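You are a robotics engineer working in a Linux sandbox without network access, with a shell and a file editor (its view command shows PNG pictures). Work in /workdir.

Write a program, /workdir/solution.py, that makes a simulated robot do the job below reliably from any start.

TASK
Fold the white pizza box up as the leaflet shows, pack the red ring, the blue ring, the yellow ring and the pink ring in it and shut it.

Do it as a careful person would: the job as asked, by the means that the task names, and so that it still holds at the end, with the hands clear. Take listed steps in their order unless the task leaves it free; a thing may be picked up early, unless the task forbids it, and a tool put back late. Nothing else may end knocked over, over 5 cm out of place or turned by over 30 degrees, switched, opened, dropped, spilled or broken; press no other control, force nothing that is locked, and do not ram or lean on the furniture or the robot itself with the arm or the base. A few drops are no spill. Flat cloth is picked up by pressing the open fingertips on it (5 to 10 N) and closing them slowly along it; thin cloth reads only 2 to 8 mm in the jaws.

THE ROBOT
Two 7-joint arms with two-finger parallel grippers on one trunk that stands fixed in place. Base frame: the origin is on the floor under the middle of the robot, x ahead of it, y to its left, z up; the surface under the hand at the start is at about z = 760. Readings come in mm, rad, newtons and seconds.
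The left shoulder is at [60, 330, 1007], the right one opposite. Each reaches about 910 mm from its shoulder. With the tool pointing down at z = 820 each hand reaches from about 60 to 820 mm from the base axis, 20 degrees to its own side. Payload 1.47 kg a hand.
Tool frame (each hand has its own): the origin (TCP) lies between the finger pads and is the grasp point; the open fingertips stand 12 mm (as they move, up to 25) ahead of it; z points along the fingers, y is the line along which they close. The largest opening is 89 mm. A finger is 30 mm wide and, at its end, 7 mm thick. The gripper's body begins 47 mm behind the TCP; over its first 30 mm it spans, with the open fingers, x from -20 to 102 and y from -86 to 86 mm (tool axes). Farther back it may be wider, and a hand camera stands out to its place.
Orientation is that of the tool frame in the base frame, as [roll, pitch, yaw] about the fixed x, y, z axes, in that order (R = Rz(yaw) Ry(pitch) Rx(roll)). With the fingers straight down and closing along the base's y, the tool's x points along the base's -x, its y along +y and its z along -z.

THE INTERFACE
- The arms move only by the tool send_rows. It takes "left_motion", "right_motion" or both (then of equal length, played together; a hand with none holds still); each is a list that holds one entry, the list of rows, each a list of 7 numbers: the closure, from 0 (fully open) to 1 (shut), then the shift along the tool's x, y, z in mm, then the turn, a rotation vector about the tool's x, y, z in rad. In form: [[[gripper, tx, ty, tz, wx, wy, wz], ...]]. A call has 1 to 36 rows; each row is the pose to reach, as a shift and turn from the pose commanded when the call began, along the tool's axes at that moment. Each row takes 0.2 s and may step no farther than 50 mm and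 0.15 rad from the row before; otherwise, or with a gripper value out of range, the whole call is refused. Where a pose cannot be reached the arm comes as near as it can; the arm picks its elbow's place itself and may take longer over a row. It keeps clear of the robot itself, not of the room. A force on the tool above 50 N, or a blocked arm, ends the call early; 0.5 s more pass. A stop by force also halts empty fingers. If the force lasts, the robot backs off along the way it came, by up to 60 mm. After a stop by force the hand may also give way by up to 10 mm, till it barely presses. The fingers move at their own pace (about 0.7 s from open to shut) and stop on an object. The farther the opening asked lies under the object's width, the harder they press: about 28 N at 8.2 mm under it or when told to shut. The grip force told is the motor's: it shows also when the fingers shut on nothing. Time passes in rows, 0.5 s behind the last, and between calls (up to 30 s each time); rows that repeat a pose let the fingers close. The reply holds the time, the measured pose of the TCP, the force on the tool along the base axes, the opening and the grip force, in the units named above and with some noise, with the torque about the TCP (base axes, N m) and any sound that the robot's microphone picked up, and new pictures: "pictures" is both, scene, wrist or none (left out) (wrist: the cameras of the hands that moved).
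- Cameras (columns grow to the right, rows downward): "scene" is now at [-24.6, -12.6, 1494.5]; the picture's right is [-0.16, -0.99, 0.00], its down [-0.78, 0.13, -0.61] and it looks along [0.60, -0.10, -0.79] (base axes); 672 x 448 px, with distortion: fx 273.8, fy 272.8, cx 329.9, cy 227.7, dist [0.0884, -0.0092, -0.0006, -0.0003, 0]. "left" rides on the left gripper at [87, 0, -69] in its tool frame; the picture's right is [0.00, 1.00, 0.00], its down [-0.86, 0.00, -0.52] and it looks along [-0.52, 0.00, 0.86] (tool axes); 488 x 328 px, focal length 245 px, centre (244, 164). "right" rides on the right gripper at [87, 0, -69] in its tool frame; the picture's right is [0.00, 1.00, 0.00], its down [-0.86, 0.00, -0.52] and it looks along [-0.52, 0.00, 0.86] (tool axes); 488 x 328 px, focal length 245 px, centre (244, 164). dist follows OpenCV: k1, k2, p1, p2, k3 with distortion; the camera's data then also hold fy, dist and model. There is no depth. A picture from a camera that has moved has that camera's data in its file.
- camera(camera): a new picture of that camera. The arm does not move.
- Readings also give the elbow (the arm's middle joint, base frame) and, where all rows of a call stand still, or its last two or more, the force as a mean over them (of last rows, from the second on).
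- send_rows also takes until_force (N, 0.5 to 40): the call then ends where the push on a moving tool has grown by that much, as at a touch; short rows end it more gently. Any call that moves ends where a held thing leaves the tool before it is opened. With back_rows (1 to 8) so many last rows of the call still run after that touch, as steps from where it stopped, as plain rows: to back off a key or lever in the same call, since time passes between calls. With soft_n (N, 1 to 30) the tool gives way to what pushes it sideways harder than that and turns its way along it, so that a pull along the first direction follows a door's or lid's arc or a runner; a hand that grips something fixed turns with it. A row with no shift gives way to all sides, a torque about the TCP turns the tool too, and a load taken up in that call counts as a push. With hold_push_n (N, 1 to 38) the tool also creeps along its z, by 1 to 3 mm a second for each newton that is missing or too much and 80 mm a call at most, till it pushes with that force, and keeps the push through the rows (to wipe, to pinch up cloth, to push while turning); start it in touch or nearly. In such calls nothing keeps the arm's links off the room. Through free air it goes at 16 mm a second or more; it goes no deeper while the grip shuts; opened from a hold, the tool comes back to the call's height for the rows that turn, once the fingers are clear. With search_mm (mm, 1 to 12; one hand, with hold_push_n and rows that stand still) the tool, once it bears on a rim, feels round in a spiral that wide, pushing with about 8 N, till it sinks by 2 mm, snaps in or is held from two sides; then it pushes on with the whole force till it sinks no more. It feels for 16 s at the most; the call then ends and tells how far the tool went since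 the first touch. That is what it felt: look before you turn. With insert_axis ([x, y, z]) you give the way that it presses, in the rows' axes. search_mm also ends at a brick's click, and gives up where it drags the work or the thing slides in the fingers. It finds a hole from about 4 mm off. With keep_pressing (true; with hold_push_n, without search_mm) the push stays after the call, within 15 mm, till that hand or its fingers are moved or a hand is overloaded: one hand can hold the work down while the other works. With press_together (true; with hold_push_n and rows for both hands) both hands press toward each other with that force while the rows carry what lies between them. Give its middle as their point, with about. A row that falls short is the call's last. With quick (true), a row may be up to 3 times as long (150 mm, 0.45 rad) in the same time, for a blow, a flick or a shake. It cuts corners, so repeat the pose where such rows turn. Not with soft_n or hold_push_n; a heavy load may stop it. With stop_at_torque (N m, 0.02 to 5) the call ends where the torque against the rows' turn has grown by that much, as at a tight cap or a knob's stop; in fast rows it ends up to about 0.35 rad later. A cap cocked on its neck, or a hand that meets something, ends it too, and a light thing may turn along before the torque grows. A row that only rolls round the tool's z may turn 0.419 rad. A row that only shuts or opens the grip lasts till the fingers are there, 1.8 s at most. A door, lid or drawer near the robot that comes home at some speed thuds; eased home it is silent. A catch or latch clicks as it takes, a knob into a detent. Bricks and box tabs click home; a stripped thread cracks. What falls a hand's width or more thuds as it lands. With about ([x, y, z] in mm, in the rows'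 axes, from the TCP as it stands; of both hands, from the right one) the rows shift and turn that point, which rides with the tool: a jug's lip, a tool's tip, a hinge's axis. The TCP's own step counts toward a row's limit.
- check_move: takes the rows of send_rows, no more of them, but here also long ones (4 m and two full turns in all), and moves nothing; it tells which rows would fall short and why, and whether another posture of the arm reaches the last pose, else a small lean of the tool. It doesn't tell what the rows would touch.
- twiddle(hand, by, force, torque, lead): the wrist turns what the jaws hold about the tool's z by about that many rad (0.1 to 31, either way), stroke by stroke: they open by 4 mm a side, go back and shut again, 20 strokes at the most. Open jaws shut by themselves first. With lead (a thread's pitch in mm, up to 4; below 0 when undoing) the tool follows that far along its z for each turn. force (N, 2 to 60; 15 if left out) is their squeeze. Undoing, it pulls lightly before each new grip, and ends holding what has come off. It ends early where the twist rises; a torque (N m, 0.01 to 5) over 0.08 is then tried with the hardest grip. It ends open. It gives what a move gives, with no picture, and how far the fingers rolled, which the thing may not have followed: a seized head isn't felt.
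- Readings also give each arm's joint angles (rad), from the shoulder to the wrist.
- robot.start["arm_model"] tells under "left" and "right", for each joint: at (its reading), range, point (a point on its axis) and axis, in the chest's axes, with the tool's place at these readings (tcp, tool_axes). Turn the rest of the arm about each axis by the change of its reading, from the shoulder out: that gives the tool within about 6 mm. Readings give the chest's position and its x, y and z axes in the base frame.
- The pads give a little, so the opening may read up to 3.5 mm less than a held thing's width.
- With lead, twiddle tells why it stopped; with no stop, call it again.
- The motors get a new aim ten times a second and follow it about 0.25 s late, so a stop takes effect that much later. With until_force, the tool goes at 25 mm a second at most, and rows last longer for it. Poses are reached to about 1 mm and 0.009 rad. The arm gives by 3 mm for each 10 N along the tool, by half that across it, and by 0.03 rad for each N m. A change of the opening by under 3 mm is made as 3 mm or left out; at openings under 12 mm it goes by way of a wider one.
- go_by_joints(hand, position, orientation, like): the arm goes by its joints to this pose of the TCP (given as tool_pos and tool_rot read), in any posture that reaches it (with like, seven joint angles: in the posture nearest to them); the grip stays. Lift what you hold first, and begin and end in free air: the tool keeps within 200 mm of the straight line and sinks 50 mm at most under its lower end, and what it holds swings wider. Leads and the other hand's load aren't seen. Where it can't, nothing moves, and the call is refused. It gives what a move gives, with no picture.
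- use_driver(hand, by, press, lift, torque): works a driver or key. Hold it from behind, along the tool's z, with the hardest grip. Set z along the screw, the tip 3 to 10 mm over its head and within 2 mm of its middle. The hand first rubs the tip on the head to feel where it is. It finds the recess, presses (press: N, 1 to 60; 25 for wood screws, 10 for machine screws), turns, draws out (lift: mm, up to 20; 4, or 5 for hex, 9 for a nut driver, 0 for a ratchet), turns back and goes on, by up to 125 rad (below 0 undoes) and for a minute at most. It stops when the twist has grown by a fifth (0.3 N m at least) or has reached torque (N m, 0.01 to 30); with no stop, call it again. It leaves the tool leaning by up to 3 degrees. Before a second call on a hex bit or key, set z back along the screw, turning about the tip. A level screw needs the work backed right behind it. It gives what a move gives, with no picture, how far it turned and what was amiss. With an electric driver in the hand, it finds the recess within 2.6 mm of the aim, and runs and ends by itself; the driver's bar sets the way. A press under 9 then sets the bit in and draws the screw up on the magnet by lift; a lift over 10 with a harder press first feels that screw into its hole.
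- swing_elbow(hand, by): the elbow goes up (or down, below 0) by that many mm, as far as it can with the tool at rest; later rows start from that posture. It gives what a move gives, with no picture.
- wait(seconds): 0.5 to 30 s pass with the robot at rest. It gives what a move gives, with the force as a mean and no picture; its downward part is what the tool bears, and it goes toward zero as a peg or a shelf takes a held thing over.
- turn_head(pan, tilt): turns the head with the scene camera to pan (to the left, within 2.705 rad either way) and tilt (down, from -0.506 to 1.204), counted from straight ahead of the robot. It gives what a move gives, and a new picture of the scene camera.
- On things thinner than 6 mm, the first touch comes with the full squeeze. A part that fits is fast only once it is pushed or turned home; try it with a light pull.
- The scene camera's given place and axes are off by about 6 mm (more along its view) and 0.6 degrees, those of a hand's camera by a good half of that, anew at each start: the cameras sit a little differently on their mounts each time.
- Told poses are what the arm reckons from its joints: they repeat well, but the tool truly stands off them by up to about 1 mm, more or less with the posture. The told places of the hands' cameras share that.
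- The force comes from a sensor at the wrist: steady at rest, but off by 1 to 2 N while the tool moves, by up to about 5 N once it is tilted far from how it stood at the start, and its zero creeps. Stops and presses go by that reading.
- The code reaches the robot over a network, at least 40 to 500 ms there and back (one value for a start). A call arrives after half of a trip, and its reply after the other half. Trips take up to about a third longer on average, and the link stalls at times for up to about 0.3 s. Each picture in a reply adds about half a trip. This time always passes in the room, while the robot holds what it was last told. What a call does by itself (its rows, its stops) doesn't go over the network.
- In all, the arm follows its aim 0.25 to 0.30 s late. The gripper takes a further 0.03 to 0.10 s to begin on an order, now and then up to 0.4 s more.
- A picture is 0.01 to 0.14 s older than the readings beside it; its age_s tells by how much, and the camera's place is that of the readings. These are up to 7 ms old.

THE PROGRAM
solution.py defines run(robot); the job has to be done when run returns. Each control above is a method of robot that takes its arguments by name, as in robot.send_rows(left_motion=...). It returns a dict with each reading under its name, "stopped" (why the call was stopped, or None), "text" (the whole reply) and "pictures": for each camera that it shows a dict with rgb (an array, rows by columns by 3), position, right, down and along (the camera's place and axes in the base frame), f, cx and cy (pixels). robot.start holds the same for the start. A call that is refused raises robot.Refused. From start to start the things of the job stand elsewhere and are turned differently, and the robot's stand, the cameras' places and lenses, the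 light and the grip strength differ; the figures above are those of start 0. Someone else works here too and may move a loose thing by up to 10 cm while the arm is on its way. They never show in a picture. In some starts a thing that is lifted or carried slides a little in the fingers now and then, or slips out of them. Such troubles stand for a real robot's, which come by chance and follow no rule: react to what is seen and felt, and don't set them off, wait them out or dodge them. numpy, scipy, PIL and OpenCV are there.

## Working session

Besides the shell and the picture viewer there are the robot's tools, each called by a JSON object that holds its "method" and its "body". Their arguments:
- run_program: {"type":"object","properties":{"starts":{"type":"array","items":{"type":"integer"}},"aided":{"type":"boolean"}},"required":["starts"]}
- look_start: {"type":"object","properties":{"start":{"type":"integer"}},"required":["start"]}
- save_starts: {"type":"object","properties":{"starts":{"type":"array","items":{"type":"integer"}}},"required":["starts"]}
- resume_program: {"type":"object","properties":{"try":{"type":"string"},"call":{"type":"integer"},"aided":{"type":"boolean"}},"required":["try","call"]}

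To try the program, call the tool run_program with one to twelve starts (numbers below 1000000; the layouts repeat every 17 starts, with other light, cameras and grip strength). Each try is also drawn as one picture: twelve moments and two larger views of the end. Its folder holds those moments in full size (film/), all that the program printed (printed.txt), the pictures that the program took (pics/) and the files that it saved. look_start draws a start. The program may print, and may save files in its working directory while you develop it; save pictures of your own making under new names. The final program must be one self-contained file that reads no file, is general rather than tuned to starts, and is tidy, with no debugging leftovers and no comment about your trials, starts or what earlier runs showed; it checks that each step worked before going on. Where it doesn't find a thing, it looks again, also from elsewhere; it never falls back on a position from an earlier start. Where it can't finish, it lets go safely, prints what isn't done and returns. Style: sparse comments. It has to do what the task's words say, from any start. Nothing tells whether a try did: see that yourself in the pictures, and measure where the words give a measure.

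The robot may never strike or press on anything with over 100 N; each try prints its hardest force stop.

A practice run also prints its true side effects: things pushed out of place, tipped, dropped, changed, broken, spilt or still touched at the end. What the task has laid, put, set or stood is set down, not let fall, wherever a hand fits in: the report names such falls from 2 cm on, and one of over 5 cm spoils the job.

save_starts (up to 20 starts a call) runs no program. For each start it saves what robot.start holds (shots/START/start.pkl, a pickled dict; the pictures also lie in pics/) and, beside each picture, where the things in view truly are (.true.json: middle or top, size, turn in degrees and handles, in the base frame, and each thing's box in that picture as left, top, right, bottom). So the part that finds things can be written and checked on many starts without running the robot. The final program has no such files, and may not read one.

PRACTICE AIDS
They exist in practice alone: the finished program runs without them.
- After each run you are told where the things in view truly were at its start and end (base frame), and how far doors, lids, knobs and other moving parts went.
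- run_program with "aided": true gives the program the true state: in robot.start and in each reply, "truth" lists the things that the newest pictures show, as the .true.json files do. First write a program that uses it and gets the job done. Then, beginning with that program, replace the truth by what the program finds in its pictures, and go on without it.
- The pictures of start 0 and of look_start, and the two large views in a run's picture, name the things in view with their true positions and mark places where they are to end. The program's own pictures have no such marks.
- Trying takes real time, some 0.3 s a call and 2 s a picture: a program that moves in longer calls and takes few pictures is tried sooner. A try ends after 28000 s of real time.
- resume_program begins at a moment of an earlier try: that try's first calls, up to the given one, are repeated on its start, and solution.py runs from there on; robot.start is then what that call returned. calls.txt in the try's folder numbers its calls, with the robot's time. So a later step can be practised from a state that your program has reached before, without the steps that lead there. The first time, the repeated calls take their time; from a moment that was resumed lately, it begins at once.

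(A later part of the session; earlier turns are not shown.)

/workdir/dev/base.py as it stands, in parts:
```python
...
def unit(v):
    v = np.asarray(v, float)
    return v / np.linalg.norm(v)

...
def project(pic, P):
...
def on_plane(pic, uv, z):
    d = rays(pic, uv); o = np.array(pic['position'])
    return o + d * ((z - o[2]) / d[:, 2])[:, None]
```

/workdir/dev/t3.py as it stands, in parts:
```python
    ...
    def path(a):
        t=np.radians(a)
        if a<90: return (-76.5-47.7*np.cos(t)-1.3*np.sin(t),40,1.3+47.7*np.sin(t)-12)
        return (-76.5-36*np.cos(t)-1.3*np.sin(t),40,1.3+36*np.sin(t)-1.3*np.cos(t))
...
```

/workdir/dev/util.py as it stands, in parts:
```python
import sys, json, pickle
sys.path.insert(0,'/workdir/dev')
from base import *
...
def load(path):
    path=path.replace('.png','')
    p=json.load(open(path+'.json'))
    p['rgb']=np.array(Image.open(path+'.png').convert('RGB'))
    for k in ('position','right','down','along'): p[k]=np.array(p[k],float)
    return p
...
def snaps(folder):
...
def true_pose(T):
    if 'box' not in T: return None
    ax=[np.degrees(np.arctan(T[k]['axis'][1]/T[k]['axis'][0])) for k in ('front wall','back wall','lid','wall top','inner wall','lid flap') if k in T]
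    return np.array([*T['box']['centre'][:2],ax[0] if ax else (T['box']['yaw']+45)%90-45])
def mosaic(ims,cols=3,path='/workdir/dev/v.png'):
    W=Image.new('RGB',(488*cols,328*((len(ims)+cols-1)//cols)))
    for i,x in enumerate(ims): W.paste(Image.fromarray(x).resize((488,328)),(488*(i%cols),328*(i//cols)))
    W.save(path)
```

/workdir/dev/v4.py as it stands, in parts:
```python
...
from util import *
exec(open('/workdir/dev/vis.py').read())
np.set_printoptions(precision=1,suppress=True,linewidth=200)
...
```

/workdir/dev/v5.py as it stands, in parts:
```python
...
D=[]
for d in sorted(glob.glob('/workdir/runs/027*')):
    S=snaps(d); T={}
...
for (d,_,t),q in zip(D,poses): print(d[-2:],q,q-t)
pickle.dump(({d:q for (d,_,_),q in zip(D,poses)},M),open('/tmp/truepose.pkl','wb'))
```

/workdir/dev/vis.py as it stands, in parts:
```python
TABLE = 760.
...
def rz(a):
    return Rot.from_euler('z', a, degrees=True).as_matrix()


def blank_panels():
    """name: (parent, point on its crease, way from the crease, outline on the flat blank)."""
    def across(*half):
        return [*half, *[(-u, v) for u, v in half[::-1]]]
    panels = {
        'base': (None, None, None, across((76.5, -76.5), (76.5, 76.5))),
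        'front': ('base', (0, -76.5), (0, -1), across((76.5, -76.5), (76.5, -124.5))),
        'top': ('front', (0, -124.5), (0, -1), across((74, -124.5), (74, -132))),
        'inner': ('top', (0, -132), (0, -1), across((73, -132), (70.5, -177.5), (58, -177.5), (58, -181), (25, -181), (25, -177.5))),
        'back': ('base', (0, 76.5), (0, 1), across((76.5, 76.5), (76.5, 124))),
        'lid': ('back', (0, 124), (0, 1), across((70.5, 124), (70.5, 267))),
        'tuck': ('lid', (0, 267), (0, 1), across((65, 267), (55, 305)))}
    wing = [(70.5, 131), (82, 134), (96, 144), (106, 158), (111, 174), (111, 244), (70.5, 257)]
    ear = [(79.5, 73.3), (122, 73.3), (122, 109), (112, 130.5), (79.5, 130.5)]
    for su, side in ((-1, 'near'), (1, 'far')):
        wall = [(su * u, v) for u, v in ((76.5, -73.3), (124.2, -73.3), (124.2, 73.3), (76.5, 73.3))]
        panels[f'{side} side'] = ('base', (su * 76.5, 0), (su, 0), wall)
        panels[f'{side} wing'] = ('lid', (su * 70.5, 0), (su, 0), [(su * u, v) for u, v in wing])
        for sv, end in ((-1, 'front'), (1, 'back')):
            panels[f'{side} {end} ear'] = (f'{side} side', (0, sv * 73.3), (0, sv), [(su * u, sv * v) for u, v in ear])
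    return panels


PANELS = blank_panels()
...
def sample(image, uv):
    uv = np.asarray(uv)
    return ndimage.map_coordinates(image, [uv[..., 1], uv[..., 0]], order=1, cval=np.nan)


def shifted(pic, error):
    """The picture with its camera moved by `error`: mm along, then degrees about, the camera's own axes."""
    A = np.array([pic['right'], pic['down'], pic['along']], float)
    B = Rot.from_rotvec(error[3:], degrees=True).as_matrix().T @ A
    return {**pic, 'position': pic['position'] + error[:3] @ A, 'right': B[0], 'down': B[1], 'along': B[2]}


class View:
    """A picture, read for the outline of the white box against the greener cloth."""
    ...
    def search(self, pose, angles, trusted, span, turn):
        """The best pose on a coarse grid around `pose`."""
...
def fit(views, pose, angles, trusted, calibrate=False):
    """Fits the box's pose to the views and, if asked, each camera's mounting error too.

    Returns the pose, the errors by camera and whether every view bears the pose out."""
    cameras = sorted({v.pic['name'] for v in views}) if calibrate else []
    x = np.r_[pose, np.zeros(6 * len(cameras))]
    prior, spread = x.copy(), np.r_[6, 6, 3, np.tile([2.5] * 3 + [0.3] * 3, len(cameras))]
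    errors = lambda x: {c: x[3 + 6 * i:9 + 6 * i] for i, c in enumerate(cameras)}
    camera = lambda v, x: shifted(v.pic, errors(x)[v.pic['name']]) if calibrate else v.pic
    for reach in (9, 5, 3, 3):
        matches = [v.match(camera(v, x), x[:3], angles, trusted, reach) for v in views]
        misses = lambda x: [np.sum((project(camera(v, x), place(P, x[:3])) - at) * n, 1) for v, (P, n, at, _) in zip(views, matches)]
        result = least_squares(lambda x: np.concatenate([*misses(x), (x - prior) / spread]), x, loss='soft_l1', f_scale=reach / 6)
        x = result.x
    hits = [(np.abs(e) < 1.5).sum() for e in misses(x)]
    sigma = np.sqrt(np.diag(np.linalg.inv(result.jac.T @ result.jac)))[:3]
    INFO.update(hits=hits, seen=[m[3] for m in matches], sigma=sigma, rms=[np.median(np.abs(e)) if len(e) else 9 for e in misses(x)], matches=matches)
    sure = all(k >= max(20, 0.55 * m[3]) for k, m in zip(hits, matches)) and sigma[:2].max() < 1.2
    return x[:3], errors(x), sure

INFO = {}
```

```bash
cd /workdir && cat > dev/v6.py <<'E'
import sys,glob,time
sys.path.insert(0,'/workdir/dev')
from util import *
exec(open('/workdir/dev/vis.py').read())
np.set_printoptions(precision=1,suppress=True,linewidth=200)
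TP,_=pickle.load(open('/tmp/truepose.pkl','rb'))
ALL=list(PANELS); E=[]; res={}
def edge_of(p):
    best=(9,)
    for n,(*_,c) in PANELS.items():
        c=np.array(c,float)
        for i,(a,b) in enumerate(zip(c,np.roll(c,-1,0))):
            t=(p[:2]-a)@(b-a)/((b-a)@(b-a))
            d=np.linalg.norm(a+np.clip(t,0,1)*(b-a)-p[:2])
            if d<best[0]: best=(d,n,i,t,a,b)
    return best[1:]
for d in sorted(glob.glob('/workdir/runs/027*')):
    S=snaps(d)
    if len(S)<4: continue
    get=lambda tag,cam: next((s for s in S if s['tag']==tag and s['cam']==cam),None)
    vs=[View(get(*k)['pic']) for k in (('start','left'),('over','left'),('over','right'))]
    tr=TP[d]
    p=vs[1].search(np.array([550,55,0.]),{},ALL,100,9)
    q,e,ok=fit(vs,p,{},ALL,True)
    print(d[-2:],np.round(q-tr,2).tolist(),ok,e['left'],e['right'],INFO['hits'],INFO['seen'],np.round(INFO['rms'],2).tolist())
    E.append(np.r_[q-tr,e['left'],e['right']])
    for v,(P,n,at,_) in zip(vs,INFO['matches']):
        pic=shifted(v.pic,e[v.pic['name']])
        if len(sys.argv)>1:
          for a,uv in zip(P,at):
            name,i,t,c0,c1=edge_of(a)
            hit=(on_plane(pic,uv,760+a[2])[0]-[*q[:2],760])@rz(q[2])
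            nn=unit((c1-c0)[::-1]*[1,-1]); cen=np.mean(PANELS[name][3],0); nn*=np.sign(nn@((c0+c1)/2-cen))
            res.setdefault((name.replace('near ','').replace('far ',''),(abs(c0[0]),c0[1],abs(c1[0]),c1[1])),[]).append(((hit-a)[:2]@nn,t,a[2]>1,a[0]>0))
print('mean',np.round(np.mean(E,0),2).tolist(),'\nstd',np.round(np.std(E,0),2).tolist())
for k in sorted(res):
    r=np.array(res[k]); f=lambda m: f"{np.median(r[m,0]):.1f}" if m.sum()>5 else '-'
    print(k[0],*k[1],'|t0',f(r[:,1]<.4),'t1',f(r[:,1]>.6),'low',f(r[:,2]==0),'high',f(r[:,2]==1),'near',f(r[:,3]==0),'far',f(r[:,3]==1))
E
python3 - <<'E'
s=open('/workdir/dev/vis.py').read()
s=s.replace("""    ear = [(79.5, 73.3), (122, 73.3), (122, 109), (112, 130.5), (79.5, 130.5)]
""","""    ear = lambda end: [(79.5, 73.3), (122, 73.3), (122, end - 21), (112, end), (79.5, end)]
""").replace("for sv, end in ((-1, 'front'), (1, 'back')):","for sv, end, tip in ((-1, 'front', 133), (1, 'back', 128)):").replace("for u, v in ear])","for u, v in ear(tip)])")
open('/workdir/dev/vis.py','w').write(s)
E
python3 dev/v6.py 1
```

```text
10 [-0.46, -0.32, 0.18] True [-0.8  4.3  2.1 -0.2  0.1 -0.4] [ 1.   1.3 -1.3 -0.1 -0.1 -0.4] [np.int64(206), np.int64(186), np.int64(99)] [np.int64(210), np.int64(196), np.int64(101)] [0.25, 0.3, 0.1]
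11 [1.09, 1.26, 0.45] True [ 0.7  2.2  7.7 -0.1  0.  -0. ] [ 1.8 -0.2 -2.6 -0.  -0.  -0.8] [np.int64(179), np.int64(186), np.int64(102)] [np.int64(182), np.int64(196), np.int64(102)] [0.21, 0.31, 0.19]
12 [0.75, 1.96, 0.33] True [-3.9  2.5  8.4  0.3  0.1 -0.1] [ 1.6 -1.   7.8 -0.  -0.1 -0.2] [np.int64(202), np.int64(187), np.int64(99)] [np.int64(204), np.int64(197), np.int64(99)] [0.22, 0.33, 0.19]
14 [0.77, 1.89, 0.62] True [ 1.3  0.1  7.9  0.2  0.1 -0.5] [ 0.4 -0.6 -4.3  0.  -0.  -0.3] [np.int64(219), np.int64(188), np.int64(101)] [np.int64(222), np.int64(197), np.int64(101)] [0.17, 0.33, 0.12]
15 [0.48, 0.05, 0.62] True [ 4.6 -2.9  4.9  0.1  0.2 -0.7] [-1.5 -1.5  4.4  0.1 -0.3 -0.5] [np.int64(168), np.int64(189), np.int64(101)] [np.int64(174), np.int64(198), np.int64(101)] [0.25, 0.3, 0.15]
t4 [-0.04, -0.5, 0.02] True [-0.7 -0.5  1.6 -0.1  0.1 -0.2] [-0.1 -0.2  4.2 -0.   0.  -0.3] [np.int64(219), np.int64(188), np.int64(100)] [np.int64(222), np.int64(198), np.int64(100)] [0.26, 0.31, 0.13]
t5 [1.17, 0.28, 0.49] True [-0.3 -0.6 -2.6  0.2 -0.1 -0.3] [ 2.5 -1.   3.4  0.1 -0.2 -0.3] [np.int64(219), np.int64(189), np.int64(100)] [np.int64(222), np.int64(197), np.int64(100)] [0.27, 0.31, 0.2]
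t6 [-0.26, 0.04, 0.43] True [ 2.1  1.8  2.4 -0.4 -0.1 -0.2] [ 5.7  0.  11.1 -0.1 -0.2 -0.5] [np.int64(202), np.int64(187), np.int64(95)] [np.int64(203), np.int64(196), np.int64(95)] [0.2, 0.31, 0.16]
t7 [0.39, 1.47, 0.11] True [-0.9 -0.8 13.1 -0.   0.5 -0.2] [-1.  -1.6 -3.6  0.2 -0.3 -0.2] [np.int64(167), np.int64(187), np.int64(104)] [np.int64(170), np.int64(198), np.int64(104)] [0.23, 0.33, 0.19]
t8 [-0.63, 1.69, 0.13] True [-0.9  0.1  4.1  0.2  0.3 -0.2] [-0.3 -1.2 -3.1  0.  -0.  -0. ] [np.int64(184), np.int64(186), np.int64(102)] [np.int64(186), np.int64(197), np.int64(102)] [0.28, 0.32, 0.17]
t9 [1.92, 2.12, 0.17] True [-1.7  3.5  7.3  0.7  0.2 -0.3] [-0.7 -1.   0.2  0.1 -0.1  0.1] [np.int64(192), np.int64(153), np.int64(98)] [np.int64(200), np.int64(197), np.int64(102)] [0.28, 0.29, 0.25]
mean [0.47, 0.9, 0.32, -0.05, 0.88, 5.17, 0.09, 0.12, -0.28, 0.86, -0.63, 1.46, 0.02, -0.12, -0.31] 
std [0.74, 0.95, 0.2, 2.11, 2.04, 4.09, 0.28, 0.18, 0.18, 1.95, 0.81, 4.83, 0.1, 0.11, 0.23]
back ear 79.5 128.0 79.5 73.3 |t0 -0.7 t1 - low - high -0.7 near -0.7 far -
back ear 112.0 128.0 79.5 128.0 |t0 -0.6 t1 -0.7 low - high -0.6 near -0.6 far -0.6
back ear 122.0 73.3 122.0 107.0 |t0 0.0 t1 0.1 low 0.1 high 0.0 near 0.1 far -0.0
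back ear 122.0 107.0 112.0 128.0 |t0 0.1 t1 -0.2 low 0.1 high -0.0 near 0.1 far -0.0
front ear 112.0 -133.0 79.5 -133.0 |t0 0.4 t1 0.4 low 0.3 high 0.5 near 0.4 far 0.4
front ear 122.0 -112.0 112.0 -133.0 |t0 0.5 t1 0.2 low 0.5 high 0.4 near 0.4 far 0.4
front ear 122.0 -73.3 122.0 -112.0 |t0 0.1 t1 0.1 low 0.0 high 0.1 near -0.0 far 0.1
inner 25.0 -181.0 58.0 -181.0 |t0 -0.6 t1 -0.6 low -0.6 high -0.6 near -0.6 far -
inner 25.0 -177.5 25.0 -177.5 |t0 0.0 t1 0.0 low 0.0 high 0.0 near 0.0 far 0.0
inner 58.0 -181.0 25.0 -181.0 |t0 -0.6 t1 -0.6 low -0.5 high -0.6 near - far -0.6
inner 58.0 -177.5 70.5 -177.5 |t0 0.3 t1 -0.0 low 0.2 high 0.2 near 0.2 far -
inner 70.5 -177.5 58.0 -177.5 |t0 -0.0 t1 0.3 low 0.1 high 0.2 near - far 0.1
inner 70.5 -177.5 73.0 -132.0 |t0 0.1 t1 0.2 low -0.2 high 0.3 near 0.2 far -
inner 73.0 -132.0 70.5 -177.5 |t0 0.2 t1 0.0 low - high 0.1 near - far 0.1
lid 70.5 124.0 70.5 267.0 |t0 1.9 t1 1.8 low - high 1.8 near - far 1.8
lid 70.5 267.0 70.5 124.0 |t0 2.1 t1 2.3 low 2.3 high 2.2 near 2.2 far -
lid 70.5 267.0 70.5 267.0 |t0 -0.9 t1 -0.9 low - high -0.9 near -0.9 far -0.9
side 124.2 -73.3 124.2 73.3 |t0 -0.2 t1 -0.2 low -0.2 high -0.2 near -0.2 far -0.1
tuck 55.0 305.0 55.0 305.0 |t0 -0.1 t1 -0.2 low - high -0.2 near -0.2 far -0.1
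tuck 55.0 305.0 65.0 267.0 |t0 0.5 t1 1.4 low 1.3 high 0.9 near 1.1 far -
tuck 65.0 267.0 55.0 305.0 |t0 1.1 t1 0.2 low - high 0.7 near - far 0.7
wing 82.0 134.0 96.0 144.0 |t0 1.1 t1 -0.3 low 0.1 high 0.5 near 0.1 far 0.5
wing 96.0 144.0 106.0 158.0 |t0 -1.3 t1 -1.8 low -1.9 high -1.4 near -1.6 far -1.5
wing 106.0 158.0 111.0 174.0 |t0 -1.3 t1 -0.0 low -0.7 high -0.4 near -0.8 far -0.3
wing 111.0 174.0 111.0 244.0 |t0 0.5 t1 0.3 low 0.5 high 0.3 near 0.5 far 0.3
wing 111.0 244.0 70.5 257.0 |t0 0.3 t1 1.8 low - high 1.2 near 1.3 far 1.1
```

```bash
cd /workdir && python3 - <<'E'
s=open('/workdir/dev/vis.py').read()
s=s.replace("'front', 133), (1, 'back', 128)","'front', 133.4), (1, 'back', 127.4)")
s=s.replace("(58, -181), (25, -181)","(58, -180.4), (25, -180.4)")
s=s.replace("across((70.5, 124), (70.5, 267))","across((72.5, 124), (72.5, 266))").replace("across((65, 267), (55, 305))","across((66.6, 266), (55, 304.8))")
s=s.replace("[(70.5, 131), (82, 134), (96, 144), (106, 158), (111, 174), (111, 244), (70.5, 257)]","[(72.5, 131), (83, 133), (95, 144), (104.3, 158.5), (111.4, 174), (111.4, 244), (72.5, 258.6)]").replace("(su * 70.5, 0), (su, 0), [(su * u, v) for u, v in wing]","(su * 71, 0), (su, 0), [(su * u, v) for u, v in wing]")
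s=s.replace("(124.2, -73.3), (124.2, 73.3)","(124, -73.3), (124, 73.3)")
s=s.replace("INFO.update(hits=hits, seen=[m[3] for m in matches]","INFO.update(hits=[int(h) for h in hits], seen=[int(m[3]) for m in matches]")
open('/workdir/dev/vis.py','w').write(s)
E
python3 dev/v6.py 1 | awk 'NR<14 || /wing|lid|tuck|ear/'
```

```text
10 [-0.53, -0.33, -0.05] True [-0.2  4.1  2.1 -0.2 -0.  -0.1] [ 0.7  2.3 -1.1 -0.1 -0.1 -0.2] [205, 190, 100] [205, 190, 102] [0.14, 0.13, 0.08]
11 [0.87, 1.23, 0.3] True [ 1.5  2.5  7.7 -0.  -0.1  0.1] [ 1.7  0.3 -2.4 -0.1  0.  -0.7] [180, 191, 102] [180, 191, 102] [0.14, 0.12, 0.13]
12 [0.75, 1.86, 0.29] True [-3.3  2.4  8.4  0.3 -0.  -0.1] [ 1.5 -1.1  8.  -0.  -0.  -0.2] [200, 191, 99] [201, 191, 99] [0.14, 0.15, 0.12]
14 [0.74, 1.86, 0.41] True [ 1.9 -0.2  7.8  0.2 -0.  -0.3] [ 0.3 -0.1 -4.   0.  -0.  -0.1] [217, 193, 102] [217, 193, 102] [0.11, 0.14, 0.08]
15 [0.41, 0.42, 0.23] True [ 5.  -3.3  4.8  0.1  0.1 -0.3] [-2.1 -0.6  4.6  0.  -0.3 -0.2] [168, 193, 101] [168, 193, 101] [0.12, 0.13, 0.1]
t4 [-0.05, -0.48, -0.11] True [-0.6 -0.9  1.5 -0.1  0.  -0.1] [-0.2 -0.   4.5 -0.1  0.  -0.2] [216, 192, 100] [216, 192, 100] [0.2, 0.23, 0.1]
t5 [0.84, 0.45, 0.21] True [ 0.2 -0.7 -2.6  0.2 -0.2 -0.1] [ 2.1 -0.2  3.7  0.  -0.2 -0.1] [216, 192, 100] [216, 192, 100] [0.13, 0.12, 0.13]
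t6 [-0.34, -0.03, 0.22] True [ 2.8  1.5  2.4 -0.4 -0.2  0. ] [ 5.4  0.3 11.2 -0.2 -0.1 -0.3] [199, 190, 95] [199, 190, 95] [0.1, 0.12, 0.09]
t7 [0.32, 1.62, -0.06] True [-0.6 -1.2 13.1 -0.1  0.5 -0. ] [-1.5 -1.  -3.4  0.2 -0.2  0. ] [165, 192, 104] [165, 192, 104] [0.11, 0.15, 0.14]
t8 [-0.69, 1.63, 0.09] True [-0.3  0.2  4.1  0.2  0.3 -0.1] [-0.5 -1.1 -2.9  0.  -0.  -0. ] [184, 191, 102] [184, 191, 102] [0.17, 0.16, 0.14]
t9 [1.91, 1.86, 0.13] True [-0.8  3.3  7.2  0.7  0.1 -0.2] [-0.7 -1.1  0.3  0.1 -0.1  0.1] [194, 156, 98] [198, 191, 102] [0.26, 0.19, 0.19]
mean [0.39, 0.92, 0.15, 0.5, 0.71, 5.13, 0.09, 0.03, -0.11, 0.61, -0.22, 1.68, -0.01, -0.09, -0.15] 
std [0.72, 0.89, 0.16, 2.08, 2.14, 4.09, 0.28, 0.19, 0.13, 1.98, 0.94, 4.83, 0.1, 0.1, 0.19]
back ear 112.0 127.4 79.5 127.4 |t0 -0.1 t1 -0.2 low - high -0.1 near -0.0 far -0.2
back ear 122.0 73.3 122.0 106.4 |t0 0.0 t1 0.1 low 0.1 high 0.1 near 0.1 far 0.0
back ear 122.0 106.4 112.0 127.4 |t0 0.3 t1 0.1 low 0.4 high 0.2 near 0.3 far 0.2
front ear 112.0 -133.4 79.5 -133.4 |t0 0.0 t1 0.0 low -0.0 high 0.1 near 0.0 far 0.1
front ear 122.0 -112.4 112.0 -133.4 |t0 0.3 t1 -0.0 low 0.4 high 0.1 near 0.1 far 0.2
front ear 122.0 -73.3 122.0 -112.4 |t0 0.1 t1 -0.0 low 0.1 high 0.0 near -0.0 far 0.0
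inner 25.0 -180.4 58.0 -180.4 |t0 -0.1 t1 -0.1 low -0.0 high -0.1 near -0.0 far -
inner 25.0 -177.5 25.0 -177.5 |t0 0.0 t1 0.0 low -0.0 high -0.0 near -0.0 far -0.0
inner 58.0 -180.4 25.0 -180.4 |t0 -0.0 t1 -0.1 low 0.0 high -0.0 near - far -0.0
inner 58.0 -177.5 70.5 -177.5 |t0 0.3 t1 -0.0 low 0.1 high 0.1 near 0.1 far -
inner 70.5 -177.5 58.0 -177.5 |t0 -0.1 t1 0.3 low 0.1 high 0.0 near - far 0.1
inner 70.5 -177.5 73.0 -132.0 |t0 0.0 t1 0.2 low -0.2 high 0.2 near 0.1 far -
inner 73.0 -132.0 70.5 -177.5 |t0 0.2 t1 0.0 low - high 0.1 near - far 0.1
lid 72.5 124.0 72.5 266.0 |t0 - t1 -0.2 low - high -0.3 near - far -0.3
lid 72.5 266.0 72.5 124.0 |t0 0.0 t1 - low 0.2 high 0.0 near 0.0 far -
lid 72.5 266.0 72.5 266.0 |t0 -0.1 t1 -0.1 low - high -0.1 near -0.1 far -0.1
side 124.0 -73.3 124.0 73.3 |t0 -0.0 t1 -0.1 low -0.0 high -0.0 near -0.1 far -0.0
tuck 55.0 304.8 55.0 304.8 |t0 0.1 t1 0.1 low - high 0.1 near 0.1 far 0.1
tuck 55.0 304.8 66.6 266.0 |t0 0.3 t1 0.4 low 0.6 high 0.3 near 0.4 far -
tuck 66.6 266.0 55.0 304.8 |t0 0.2 t1 0.2 low - high 0.2 near - far 0.2
wing 83.0 133.0 95.0 144.0 |t0 0.4 t1 0.1 low 0.1 high 0.4 near 0.1 far 0.3
wing 95.0 144.0 104.3 158.5 |t0 -0.1 t1 -0.1 low -0.6 high -0.1 near -0.2 far -0.1
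wing 104.3 158.5 111.4 174.0 |t0 -0.0 t1 0.3 low -0.4 high 0.2 near -0.0 far 0.2
wing 111.4 174.0 111.4 244.0 |t0 0.1 t1 -0.0 low 0.1 high 0.1 near 0.1 far 0.1
wing 111.4 244.0 72.5 258.6 |t0 -0.3 t1 0.1 low - high -0.0 near 0.0 far -0.1
```

```bash
cd /workdir && for r in 020 021 026; do d=$(ls -d runs/${r}*); echo "## $d $(tail -1 $d/calls.txt)"; sed 's/left /L/g; s/right /R/g; s/front /f/g; s/back /b/g; s/\.0,/,/g; s/ tilt 0//; s/  */ /g' $d/log.txt | cut -c1-170; done; d=$(ls -d runs/022*); grep -A1 '^over \[' $d/log.txt | cut -c1-150
```

```text
## runs/020_start2 92 209.5 s camera
hold [ 0.4 -44.8 3.1] [ 3. 3.9 28.8]
in 0.2 [-123.1 39.7 -0.5] [-8.6 -1. 4.4]
up 5.9 1.0 [-119.1 40.3 16.4] [-9.3 -1.7 -1.2]
pass Lside=5 | [496, 101, 761.0] -4.0
in 0.2 [-122. 40.2 -0.4] [-7.6 -1. 4.8]
up 5.9 1.0 [-119.4 40.6 8.9] [-10.9 -1.5 -0.6]
over [-6.1 0.3 12.5]
over Lbear=-16 Lfear=-16 Lside=142 | [497, 100, 761.0] -5.0
released Lbear=-11 Lfear=-11 Lside=86 
in 0.4 [123.4 40.4 1.8] [ 8.6 -0.6 -0.1]
up 5.9 3.3 [117.7 41.3 19.6] [ 9.7 -0.1 -0.6]
pass Rside=8 | [496, 100, 761.0] -4.0
in 0.4 [122.9 39.9 1.2] [ 7.8 -0.3 0.3]
up 5.9 3.3 [118.7 40.5 13.1] [10.6 -0.7 0. ]
over [ 4.6 1.9 10.5]
over Rbear=-11 Rfear=-11 Rside=140 | [495, 100, 761.0] -4.0
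released Rbear=-8 Rfear=-8 Rside=85 
released Rbear=88 
released Lbear=88 
ASTRAY R[-10.3 -8.2 -24.9] [-0.1 0.2 0. ]
hold [ 0.5 25. 3.1] [ 2.6 -3.9 31.3]
released Rfear=88 Rside=83 
released Lfear=87 
in -0.1 [ 0.1 -176. -0.5] [-1. -5.5 2.9]
up 5.3 1.8 [ 0.4 -157.6 50.4] [-1.2 -5.6 1.5]
pass wall top=3 | [495, 101, 761.0] -4.0
in -0.1 [ 0.4 -176.4 -0.6] [-2.1 -6.9 3.8]
up 5.3 1.8 [ 1.1 -158. 35.8] [-0.9 -6.3 3.4]
lifted inner wall=17 wall top=36 
fup [ 0.7 -1.5 1.7]
up fwall=64 inner wall=13 wall top=40 
released fwall=30 inner wall=5 wall top=20 
roll 60 [ 0.1 -70.6 55.5] [ 0.3 -1. 2.7] 50.4 0.6
 fwall=91 inner wall=12 Lfear=93 Rfear=94 wall top=40 
roll 100 [ -0.2 -60.1 45.5] [-1.1 -2.2 6. ] 38.4 1.4
 inner wall=19 Lfear=100 Rfear=99 wall top=63 
roll 135 [ 0.7 -62.9 34.9] [-1.9 -1.7 7.9] 30.0 3.0
 inner wall=61 Lfear=94 Rfear=94 Rside=86 wall top=61 
roll 160 [ 1.2 -67.4 29.1] [-0.4 -1.8 7.5] 20.4 4.1
 inner wall=87 Lfear=92 Rfear=92 wall top=66 
roll 180 [ 0.7 -72.5 24.2] [ 0.7 -1.1 5. ] 10.8 3.6
 inner wall=108 Lfear=90 Lside=88 Rfear=90 Rside=88 wall top=69 
shut [ 0.7 -72.9 23.5] [-1.3 -3.6 6.1] 9.2 10.5
 inner wall=111 
drag [ 0.7 -72.7 23.1] [-2.8 -5.6 14.4] 9.2 11.1
 
drag [ 2.1 -73. 17.6] [-2.2 -5.6 15.1] 9.2 11.7
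 
drag [ 2.6 -72.9 11.5] [-1.4 -5.8 15.1] 9.2 11.5
 | [495, 102, 761.0] -4.0
## runs/021_start2 126 250.6 s camera
start fwall=90 inner wall=111 Lbear=88 Lfear=90 Lside=88 Rbear=88 Rfear=90 Rside=88 wall top=69 | [495, 102, 761.0] -4.0
eased [ 2.7 -72.9 10.7] [-1.2 2.1 0.8] 14.0 1.0
 inner wall=109 wall top=66 
ASTRAY R[-3.3 0.4 -8.2] [-0.8 2.7 -0.9]
moved [ 18.6 -72.8 13.8] [-1. 2.6 -0.9] 14.0 1.0
 inner wall=113 wall top=60 
hard [ 18.6 -73.7 14.2] [-2. 4.1 -5. ] 9.2 27.7
 inner wall=119 | [495, 102, 762.0] -4.0
drag [ 18.6 -73.7 14. ] [-5.5 0.5 0.1] 9.2 27.7
 | [495, 102, 761.0] -4.0
drag [ 18.2 -73.7 14. ] [-10.9 -4.1 8.8] 9.2 28.3
 
drag [ 18.6 -73.8 14.1] [-14. -6.1 17.5] 9.2 28.0
 
light [ 21.7 -73.9 11. ] [ 0.1 3. -0.1] 9.2 7.4
 
ASTRAY L[ -8.3 0.6 -19.4] [-0.2 -0.1 -0.1]
Labove [-48. -69.4 68. ] [-0.4 1.9 0.8] 9.2 7.3
 | [497, 101, 764.0] -4.0
press [-48.1 -70.6 55.6] [-1. 3.4 3.5] 9.2 7.5
 | [497, 100, 762.0] -3.0
press [-47.3 -70.9 53.6] [-4.3 5.6 13.9] 9.2 7.4
 inner wall=117 wall top=63 | [497, 99, 763.0] -4.0 tilt 1
press [-47.1 -70.6 52.5] [-8.8 8.4 24.5] 9.6 7.9
 inner wall=108 wall top=72 | [498, 99, 763.0] -4.0 tilt 1
 note ['heard: click, click']
press [-47.5 -70.9 51.4] [-11.2 10.4 34. ] 10.0 8.4
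 inner wall=99 wall top=81 | [498, 99, 763.0] -3.0 tilt 1
ASTRAY R[ 3.1 -2.6 3.6] [ 0.5 -2.3 1.2]
open [ 21.9 -71.9 17.6] [ 0.6 -2.3 1.2] 44.8 0.0
 | [497, 99, 761.0] -3.0
## runs/026_start2 230 476.1 s camera
start fwall=90 Lbear=88 Llid wing=84 Lside=89 Rbear=88 Rlid wing=86 Rside=89 wall top=80 | [494, 97, 762.0] -3.0
in 0.7 [ 20.8 306.3 0.4] [0.2 9.5 0. ]
up 5.3 3.2 [ 20.8 302.8 14.8] [ 0.2 10.8 1.1]
pass lid flap=7 
in 0.7 [ 21.5 305.7 0.3] [0.9 8. 1.8]
up 5.3 3.2 [ 21.5 303.5 8.9] [ 0.7 11.2 0.7]
over [-0.6 2.6 3.3]
over lid flap=104 | [494, 96, 762.0] -3.0
released lid flap=53 
hold [19.8 4.7 2.8] [ 2.7 6.2 29. ]
wing 3.2 [-2.3 0.3 0.2]
raised [-2.7 -1.9 -2.7]
raised bwall=44 Llid wing=90 lid=13 | [494, 96, 761.0] -4.0
let go bwall=14 Llid wing=85 lid=-0 | [494, 95, 761.0] -4.0
lid up [0.1 0.6 0.6]
up bwall=82 lid=11 
released bwall=38 lid=1 
state 
packed 
hold [ 0.3 -77.5 48.5] [-1.7 -1.4 21.9]
130 [ 0.9 -79.6 45.7] [0.4 0.7 1.2] [-2. -4. 22.4]
 bwall=90 inner wall=99 lid=40 Rfear=91 {'wall top': [490, 23, 810.0], 'lid flap': [492, 58, 916.0]}
 | [494, 96, 762.0] -4.0 {'wall top': [489, 23, 810.0], 'lid flap': [492, 59, 915.0]}
153 [ -0.1 -130.2 90.5] [-0.2 -0.1 1.7] [-0.1 0.1 0.1]
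 Lbear=90 Llid wing=87 lid=60 lid flap=42 Rbear=90 | [494, 87, 761.0] -4.0 {'lid flap': [489, 20, 876.0], 'wall top': [489, 14, 810.0]}
 {'lid flap': [489, 20, 876.0], 'wall top': [489, 14, 810.0]}
pushed [ -0.3 -77.1 55.2] [0.2 1.6 1. ] [-1. -1.8 0.4]
 lid flap=113 | [494, 87, 761.0] -3.0 {'lid flap': [491, 37, 861.0], 'wall top': [490, 14, 810.0]}
 {'lid flap': [491, 37, 861.0], 'wall top': [490, 14, 810.0]}
167 [ 0.1 -80.2 52.8] [-3. 4.8 10.9] [-0.1 -4.9 0.1]
 bwall=86 lid=75 lid flap=108 | [495, 87, 762.0] -3.0 {'lid flap': [491, 32, 837.0], 'wall top': [490, 14, 810.0]}
 {'lid flap': [492, 32, 837.0], 'wall top': [490, 14, 810.0]}
174 [ -0.7 -85.6 53.5] [-1.3 2.6 7.5] [-0.1 -3.7 -1.9]
 lid=83 lid flap=100 | [495, 87, 761.0] -3.0 {'lid flap': [491, 26, 815.0], 'wall top': [491, 14, 810.0]}
 {'lid flap': [491, 26, 815.0], 'wall top': [491, 14, 810.0]}
184 [ -0.3 -100. 57.1] [ 0.4 -1.1 7.1] [-0.3 0.2 0.2]
 bwall=88 lid=94 lid flap=85 Rlid wing=88 {'wall top': [490, 14, 810.0], 'lid flap': [491, 22, 785.0]}
 {'wall top': [490, 14, 810.0], 'lid flap': [491, 22, 785.0]}
| [494, 91, 761.0] -3.0
off 
{'wall top': 79.2, 'fwall': 89.5, 'inner wall': 99.8, 'lid flap': 85.3, 'Rfear': 89.6, 'lid': 94.5, 'bwall': 87.5, 'Rbear': 89.6, 'Llid wing': 87.8, 'Rlid wing': 87.8, 'L
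{'wall top': 79.2, 'fwall': 89.5, 'inner wall': 99.8, 'lid flap': 85.3, 'Rfear': 89.6, 'lid': 94.5, 'bwall': 87.5, 'Rbear': 89.6, 'Llid wing': 87.8, 'Rlid wing': 87.8, 'L
over [-2.  -0.9  3.3]
over left lid wing=142 | [494.0, 97.0, 762.0] -4.0 tilt 0
--
over [ 0.9 -0.3  4.4]
over right lid wing=144 | [494.0, 97.0, 762.0] -3.0 tilt 0
--
over [-1.9  0.8  5.9]
over lid flap=172 | [494.0, 96.0, 762.0] -3.0 tilt 0
```

```bash
cd /workdir && cat > dev/v7.py <<'E'
import sys,glob,time
sys.path.insert(0,'/workdir/dev')
from util import *
np.set_printoptions(precision=0,suppress=True,linewidth=200)
ims=[]
for s in range(17):
    st=pickle.load(open(f'/workdir/shots/{s}/start.pkl','rb'))
    T={t['name']:t for f in glob.glob(f'/workdir/shots/{s}/pics/*.true.json') for t in (lambda j: j if isinstance(j,list) else j.get('things',j))(json.load(open(f)))}
    C={c:np.array(T[c+' ring']['centre']) for c in ('red','blue','yellow','pink') if c+' ring' in T}
    d=sorted(np.linalg.norm(a-b) for i,a in enumerate(C.values()) for b in list(C.values())[:i])
    line=f'{s} min gap {d[0]:.0f} '
    for cam in ('right',):
        pic=st['pictures'][cam]; hsv=cv2.cvtColor(pic['rgb'],cv2.COLOR_RGB2HSV_FULL).astype(float)
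        for c,p in C.items():
            a=np.linspace(0,6.28,24); uv=project(pic,p+np.c_[17*np.cos(a),17*np.sin(a),a*0+8]).round().astype(int)
            ok=(uv[:,0]>=0)&(uv[:,0]<488)&(uv[:,1]>=0)&(uv[:,1]<328)
            if ok.all():
                v=hsv[uv[:,1],uv[:,0]]; v[:,0]=(v[:,0]*360/256+60)%360-60
                line+=f' {c[0]} {np.median(v,0)}'
        b=np.array(T['napkin ring board']['centre']); uv=project(pic,b+[0,0,6]).round().astype(int)
        if 0<=uv[0]<488 and 0<=uv[1]<328: v=hsv[uv[1],uv[0]]; line+=f' board {v*[360/256,1,1]}'
    print(line)
for f in ('024_start2',):
    fs=sorted(glob.glob(f'/workdir/runs/{f}/pics/*right.png'))
    print(fs[-6:]); ims=[np.array(Image.open(x).convert('RGB')) for x in fs[-3:]]
for d in sorted(glob.glob('/workdir/runs/027*'))[:3]:
    ims+=[s['pic']['rgb'] for s in snaps(d) if s['tag']=='over' and s['cam']=='right']
mosaic(ims)
E
python3 dev/v7.py
```

```text
0 min gap 85  r [ 11. 146. 128.] b [217.  66. 108.] y [ 38. 139. 120.] p [ 11.  82. 119.] board [ 28. 107. 124.]
1 min gap 85  r [ 13. 154. 117.] b [217.  74. 132.] y [ 44. 162. 152.] p [  0.  58. 236.] board [ 28. 117. 129.]Traceback (most recent call last):
  File "/workdir/dev/v7.py", line 20, in <module>
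    b=np.array(T['napkin ring board']['centre']); uv=project(pic,b+[0,0,6]).round().astype(int)
               ~^^^^^^^^^^^^^^^^^^^^^
KeyError: 'napkin ring board'
```

View /workdir/dev/v.png

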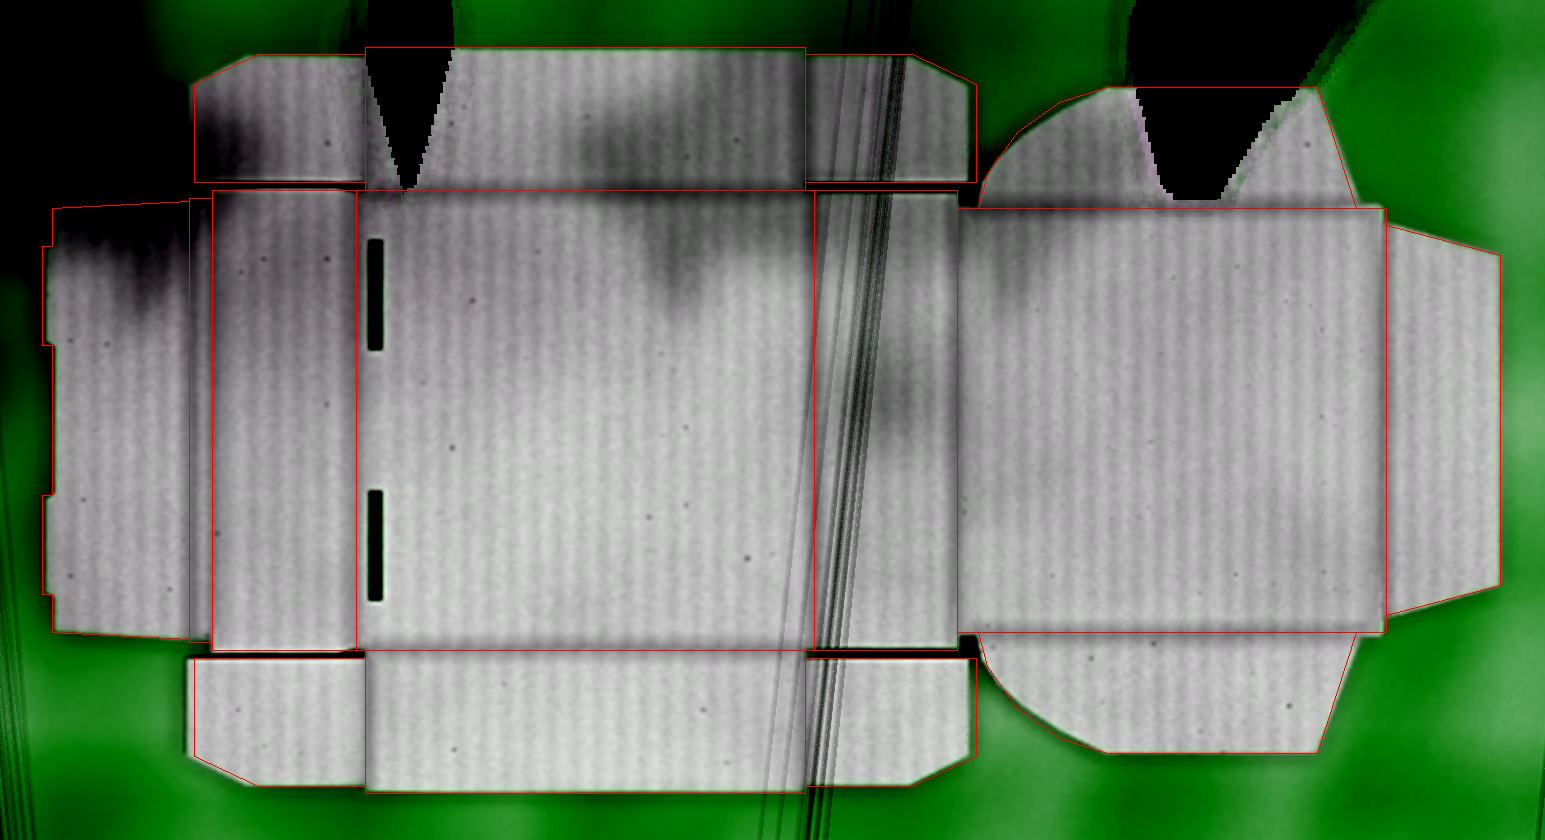

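```bash
cd /workdir && sed -i "/napkin ring board/d; /line+=f' board/d" dev/v7.py && python3 dev/v7.py | cut -c1-200 | awk '{print $1,$4}' | tr '\n' ';'
```

```text
0 85;1 85;2 84;3 85;4 85;5 85;6 84;7 85;8 84;9 84;10 85;11 85;12 85;13 85;14 85;15 85;16 84;['/workdir/runs/024_start2/pics/237_right.png', '/workdir/runs/024_start2/pics/261_right.png'];
```

View /workdir/dev/v.png

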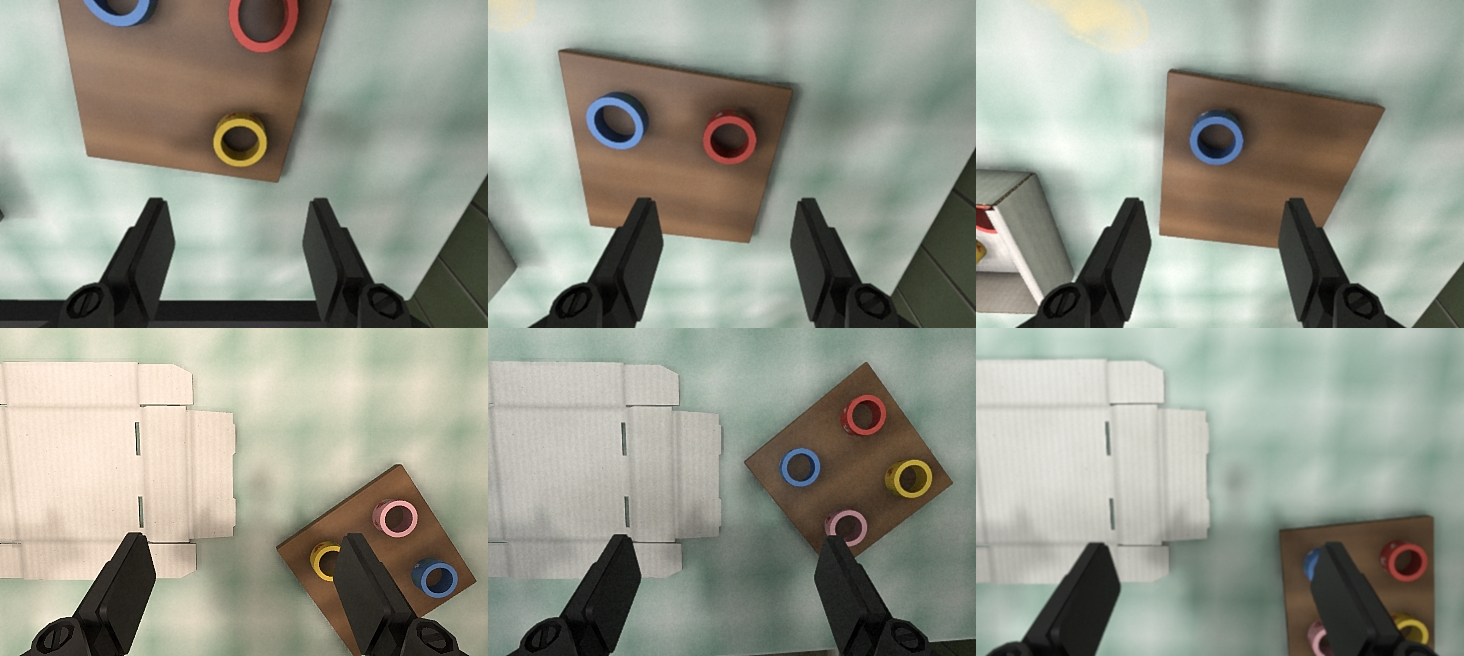

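```bash
cd /workdir && cat > dev/ring.py <<'E'

RING_TINTS = {'red': (3, 11, 0.5, 1), 'blue': (215, 22, 0.3, 1), 'yellow': (49, 11, 0.5, 1), 'pink': (-8, 20, 0.14, 0.46)}
RING_TOPS = (TABLE + 28, TABLE + 17)


def find_ring(pic, colour, around, span):
    """The middle of the ring's top face within `span` of `around`, or None."""
    hue, width, least, most = RING_TINTS[colour]
    h, s, v = cv2.split(cv2.cvtColor(cv2.GaussianBlur(np.asarray(pic['rgb'], np.float32), (0, 0), 0.8), cv2.COLOR_RGB2HSV))
    tint = (np.abs((h - hue + 180) % 360 - 180) < width) & (s > least) & (s < most)
    tone = (tint * v / np.percentile(v, 75)).astype(np.float32)
    r = np.hypot(*np.mgrid[-19:20, -19:20]) * 1.5
    mean_of = lambda part: part / part.sum()
    kernel = mean_of((r > 15) & (r < 19.5)) - 0.5 * mean_of(r < 8) - 0.5 * mean_of((r > 23) & (r < 28))
    grid = np.stack(np.mgrid[-span - 30:span + 30:1.5, -span - 30:span + 30:1.5], -1) + around[:2]
    best = 0.0, None
    for top in RING_TOPS:
        P = np.dstack([grid, np.full(grid.shape[:2], top)])
        score = cv2.filter2D(np.nan_to_num(sample(tone, project(pic, P))), -1, kernel, borderType=cv2.BORDER_CONSTANT)
        if score.max() > best[0]:
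            best = score.max(), P[np.unravel_index(score.argmax(), score.shape)]
    INFO['ring'] = best[0]
    return best[1]
E
cat > dev/v8.py <<'E'
import sys,glob,time
sys.path.insert(0,'/workdir/dev')
from util import *
exec(open('/workdir/dev/vis.py').read()); exec(open('/workdir/dev/ring.py').read())
np.set_printoptions(precision=2,suppress=True,linewidth=200)
items=[]
for s in range(17):
    st=pickle.load(open(f'/workdir/shots/{s}/start.pkl','rb'))
    T={t['name']:t for f in glob.glob(f'/workdir/shots/{s}/pics/*.true.json') for t in (lambda j: j if isinstance(j,list) else j.get('things',j))(json.load(open(f)))}
    items.append((f's{s}',st['pictures']['right'],T))
for d in sorted(glob.glob('/workdir/runs/027*')):
    S=snaps(d); T={}
    for s in S: T.update(s['T'])
    items+=[(d[-2:],s['pic'],T) for s in S if s['tag']=='over' and s['cam']=='right']
stats={c:[] for c in RING_TINTS}; t0=time.time()
for tag,pic,T in items:
    line=tag
    hsv=cv2.cvtColor(cv2.GaussianBlur(np.asarray(pic['rgb'],np.float32),(0,0),0.8),cv2.COLOR_RGB2HSV); hsv[...,0]=(hsv[...,0]+60)%360-60; hsv[...,2]/=np.percentile(hsv[...,2],75)
    for c in RING_TINTS:
        p=find_ring(pic,c,np.array([520,-250.]),260)
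        if p is None or c+' ring' not in T: line+=' | - '; continue
        e=np.linalg.norm((p-T[c+' ring']['centre'])[:2]); line+=f" | {INFO['ring']:.2f} {e:.0f} {p[2]:.0f}"
        if e<10 and INFO['ring']>.3:
            a=np.linspace(0,6.28,24); uv=project(pic,p+np.c_[17*np.cos(a),17*np.sin(a),a*0]).round().astype(int).clip(0,[487,327])
            stats[c].append(np.median(hsv[uv[:,1],uv[:,0]],0))
    print(line)
for c,v in stats.items(): print(c,len(v),np.min(v,0),np.median(v,0),np.max(v,0))
print((time.time()-t0)/len(items))
E
python3 dev/v8.py
```

```text
s0 | 0.85 6 788 | 0.77 7 788 | 1.08 6 788 | 1.08 7 788
s1 | 0.78 6 788 | 0.81 4 777 | 0.91 4 788 | 1.05 2 788
s2 | 0.71 6 788 | 0.74 8 777 | 0.94 5 788 | 0.90 5 788
s3 | 0.54 4 788 | 0.99 5 788 | 0.83 3 788 | 0.59 9 777
s4 | 0.84 2 788 | 0.83 3 788 | 1.02 1 788 | 1.10 2 788
s5 | 0.89 5 788 | 0.77 8 777 | 1.09 4 788 | 1.09 4 788
s6 | 0.77 6 788 | 0.69 8 788 | 0.80 7 788 | 0.84 8 788
s7 | 0.95 8 788 | 0.79 8 777 | 1.05 6 788 | 1.00 9 777
s8 | 0.89 5 788 | 0.85 7 777 | 1.11 4 788 | 1.08 3 788
s9 | 0.65 4 788 | 0.74 7 777 | 0.72 2 788 | 0.47 4 788
s10 | 0.94 4 788 | 0.64 5 788 | 1.12 5 788 | 1.09 4 777
s11 | 0.87 8 788 | 0.94 7 777 | 1.08 5 788 | 1.17 5 777
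s12 | 0.87 2 788 | 0.90 2 788 | 1.04 3 788 | 1.08 3 788
s13 | 0.89 8 788 | 0.77 6 777 | 1.00 7 788 | 0.98 6 788
s14 | 0.86 6 788 | 0.78 1 777 | 0.92 8 788 | 0.91 2 777
s15 | 0.81 5 788 | 0.74 5 788 | 0.86 5 788 | 0.93 5 788
s16 | 0.82 1 788 | 0.86 1 788 | 0.88 1 788 | 0.94 1 788
10 | 0.03 122 777 | 0.51 7 788 | 0.50 2 777 | 0.90 5 788
11 | 0.86 6 788 | 0.85 3 777 | 0.85 9 788 | 0.71 8 788
12 | 0.61 1 788 | 0.18 1 777 | 0.28 11 777 | 0.29 7 777
14 | 0.43 3 777 | -  | 0.87 8 788 | 0.73 2 777
15 | 0.89 3 788 | 0.74 3 788 | 1.04 3 788 | 0.97 3 788
t4 | 0.61 2 788 | 0.78 1 788 | 0.30 5 777 | 0.92 1 788
t5 | 0.81 3 788 | 0.72 2 788 | 1.05 3 788 | 1.04 3 788
t6 | 0.61 2 788 | -  | 0.83 2 788 | 0.71 2 788
t7 | 0.44 4 777 | 0.31 5 777 | 0.88 3 788 | 0.76 5 777
t8 | 0.50 4 777 | 0.14 3 777 | 0.32 4 777 | 0.75 7 788
t9 | 0.86 6 788 | 0.92 4 788 | 0.82 7 788 | 0.62 8 788
red 27 [2.76 0.53 0.63] [4.69 0.58 0.92] [6.52 0.64 1.05]
blue 24 [212.31   0.34   0.61] [215.01   0.44   0.85] [217.83   0.51   1.11]
yellow 26 [42.46  0.46  0.41] [47.27  0.57  1.06] [54.2   0.67  1.27]
pink 27 [-11.57   0.17   0.82] [-5.26  0.22  1.07] [6.72 0.31 1.29]
0.16158573116574967
```

```bash
cd /workdir && cat > dev/v9.py <<'E'
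import sys,glob,time
sys.path.insert(0,'/workdir/dev')
from util import *
exec(open('/workdir/dev/vis.py').read())
np.set_printoptions(precision=2,suppress=True,linewidth=200)
TP,M=pickle.load(open('/tmp/truepose.pkl','rb'))
R=lambda a: np.array([[np.cos(np.radians(a)),-np.sin(np.radians(a))],[np.sin(np.radians(a)),np.cos(np.radians(a))]])
def tp(T):
    pts={'box':T['box']['centre'][:2]}
    for k,t in T.items():
        if 'pivot' in t: pts[k+' p']=t['pivot'][:2]; pts[k+' c']=t['centre'][:2]
    return least_squares(lambda q: np.concatenate([M[n]@R(q[2]).T+q[:2]-pts[n] for n in pts if n in M]),true_pose(T)).x
ALL=list(PANELS); out={}
for d in sorted(glob.glob('/workdir/runs/027*')):
    S=snaps(d)
    if len(S)<4: continue
    get=lambda tag,cam: next((s for s in S if s['tag']==tag and s['cam']==cam),None)
    t2=tp({**get('held','left')['T'],**get('held','scene')['T']})
    for name,keys in (('with start',(('start','left'),('over','left'),('over','right'))),('over only',(('over','left'),('over','right'))),('+scene',(('start','left'),('over','left'),('over','right'),('start','scene')))):
        vs=[View(get(*k)['pic']) for k in keys]
        q,e,ok=fit(vs,TP[d]+[2,2,.5],{},ALL,True)
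        q2,_,ok2=fit([View(shifted(get('held','left')['pic'],e['left']))],t2+[2,-2,.5],{},ALL)
        out.setdefault(name,[]).append(np.r_[q-TP[d],q2-t2,ok,ok2])
for k,v in out.items(): print(k,np.mean(v,0),np.std(v,0),np.abs(v).max(0))
E
python3 dev/v9.py
```

```text
with start [ 0.39  0.92  0.16 -0.26  0.78  0.08  1.    1.  ] [0.72 0.89 0.16 0.66 0.8  0.17 0.   0.  ] [1.92 1.87 0.42 1.59 2.01 0.31 1.   1.  ]
over only [ 0.79  1.42  0.01 -1.01  1.28 -0.01  0.    1.  ] [1.39 1.26 0.14 1.59 1.45 0.16 0.   0.  ] [3.06 3.7  0.22 4.57 3.49 0.39 0.   1.  ]
+scene [ 0.41  0.9   0.18 -0.23  0.81  0.1   1.    1.  ] [0.72 0.9  0.14 0.65 0.77 0.17 0.   0.  ] [1.91 1.86 0.4  1.56 1.99 0.31 1.   1.  ]
```

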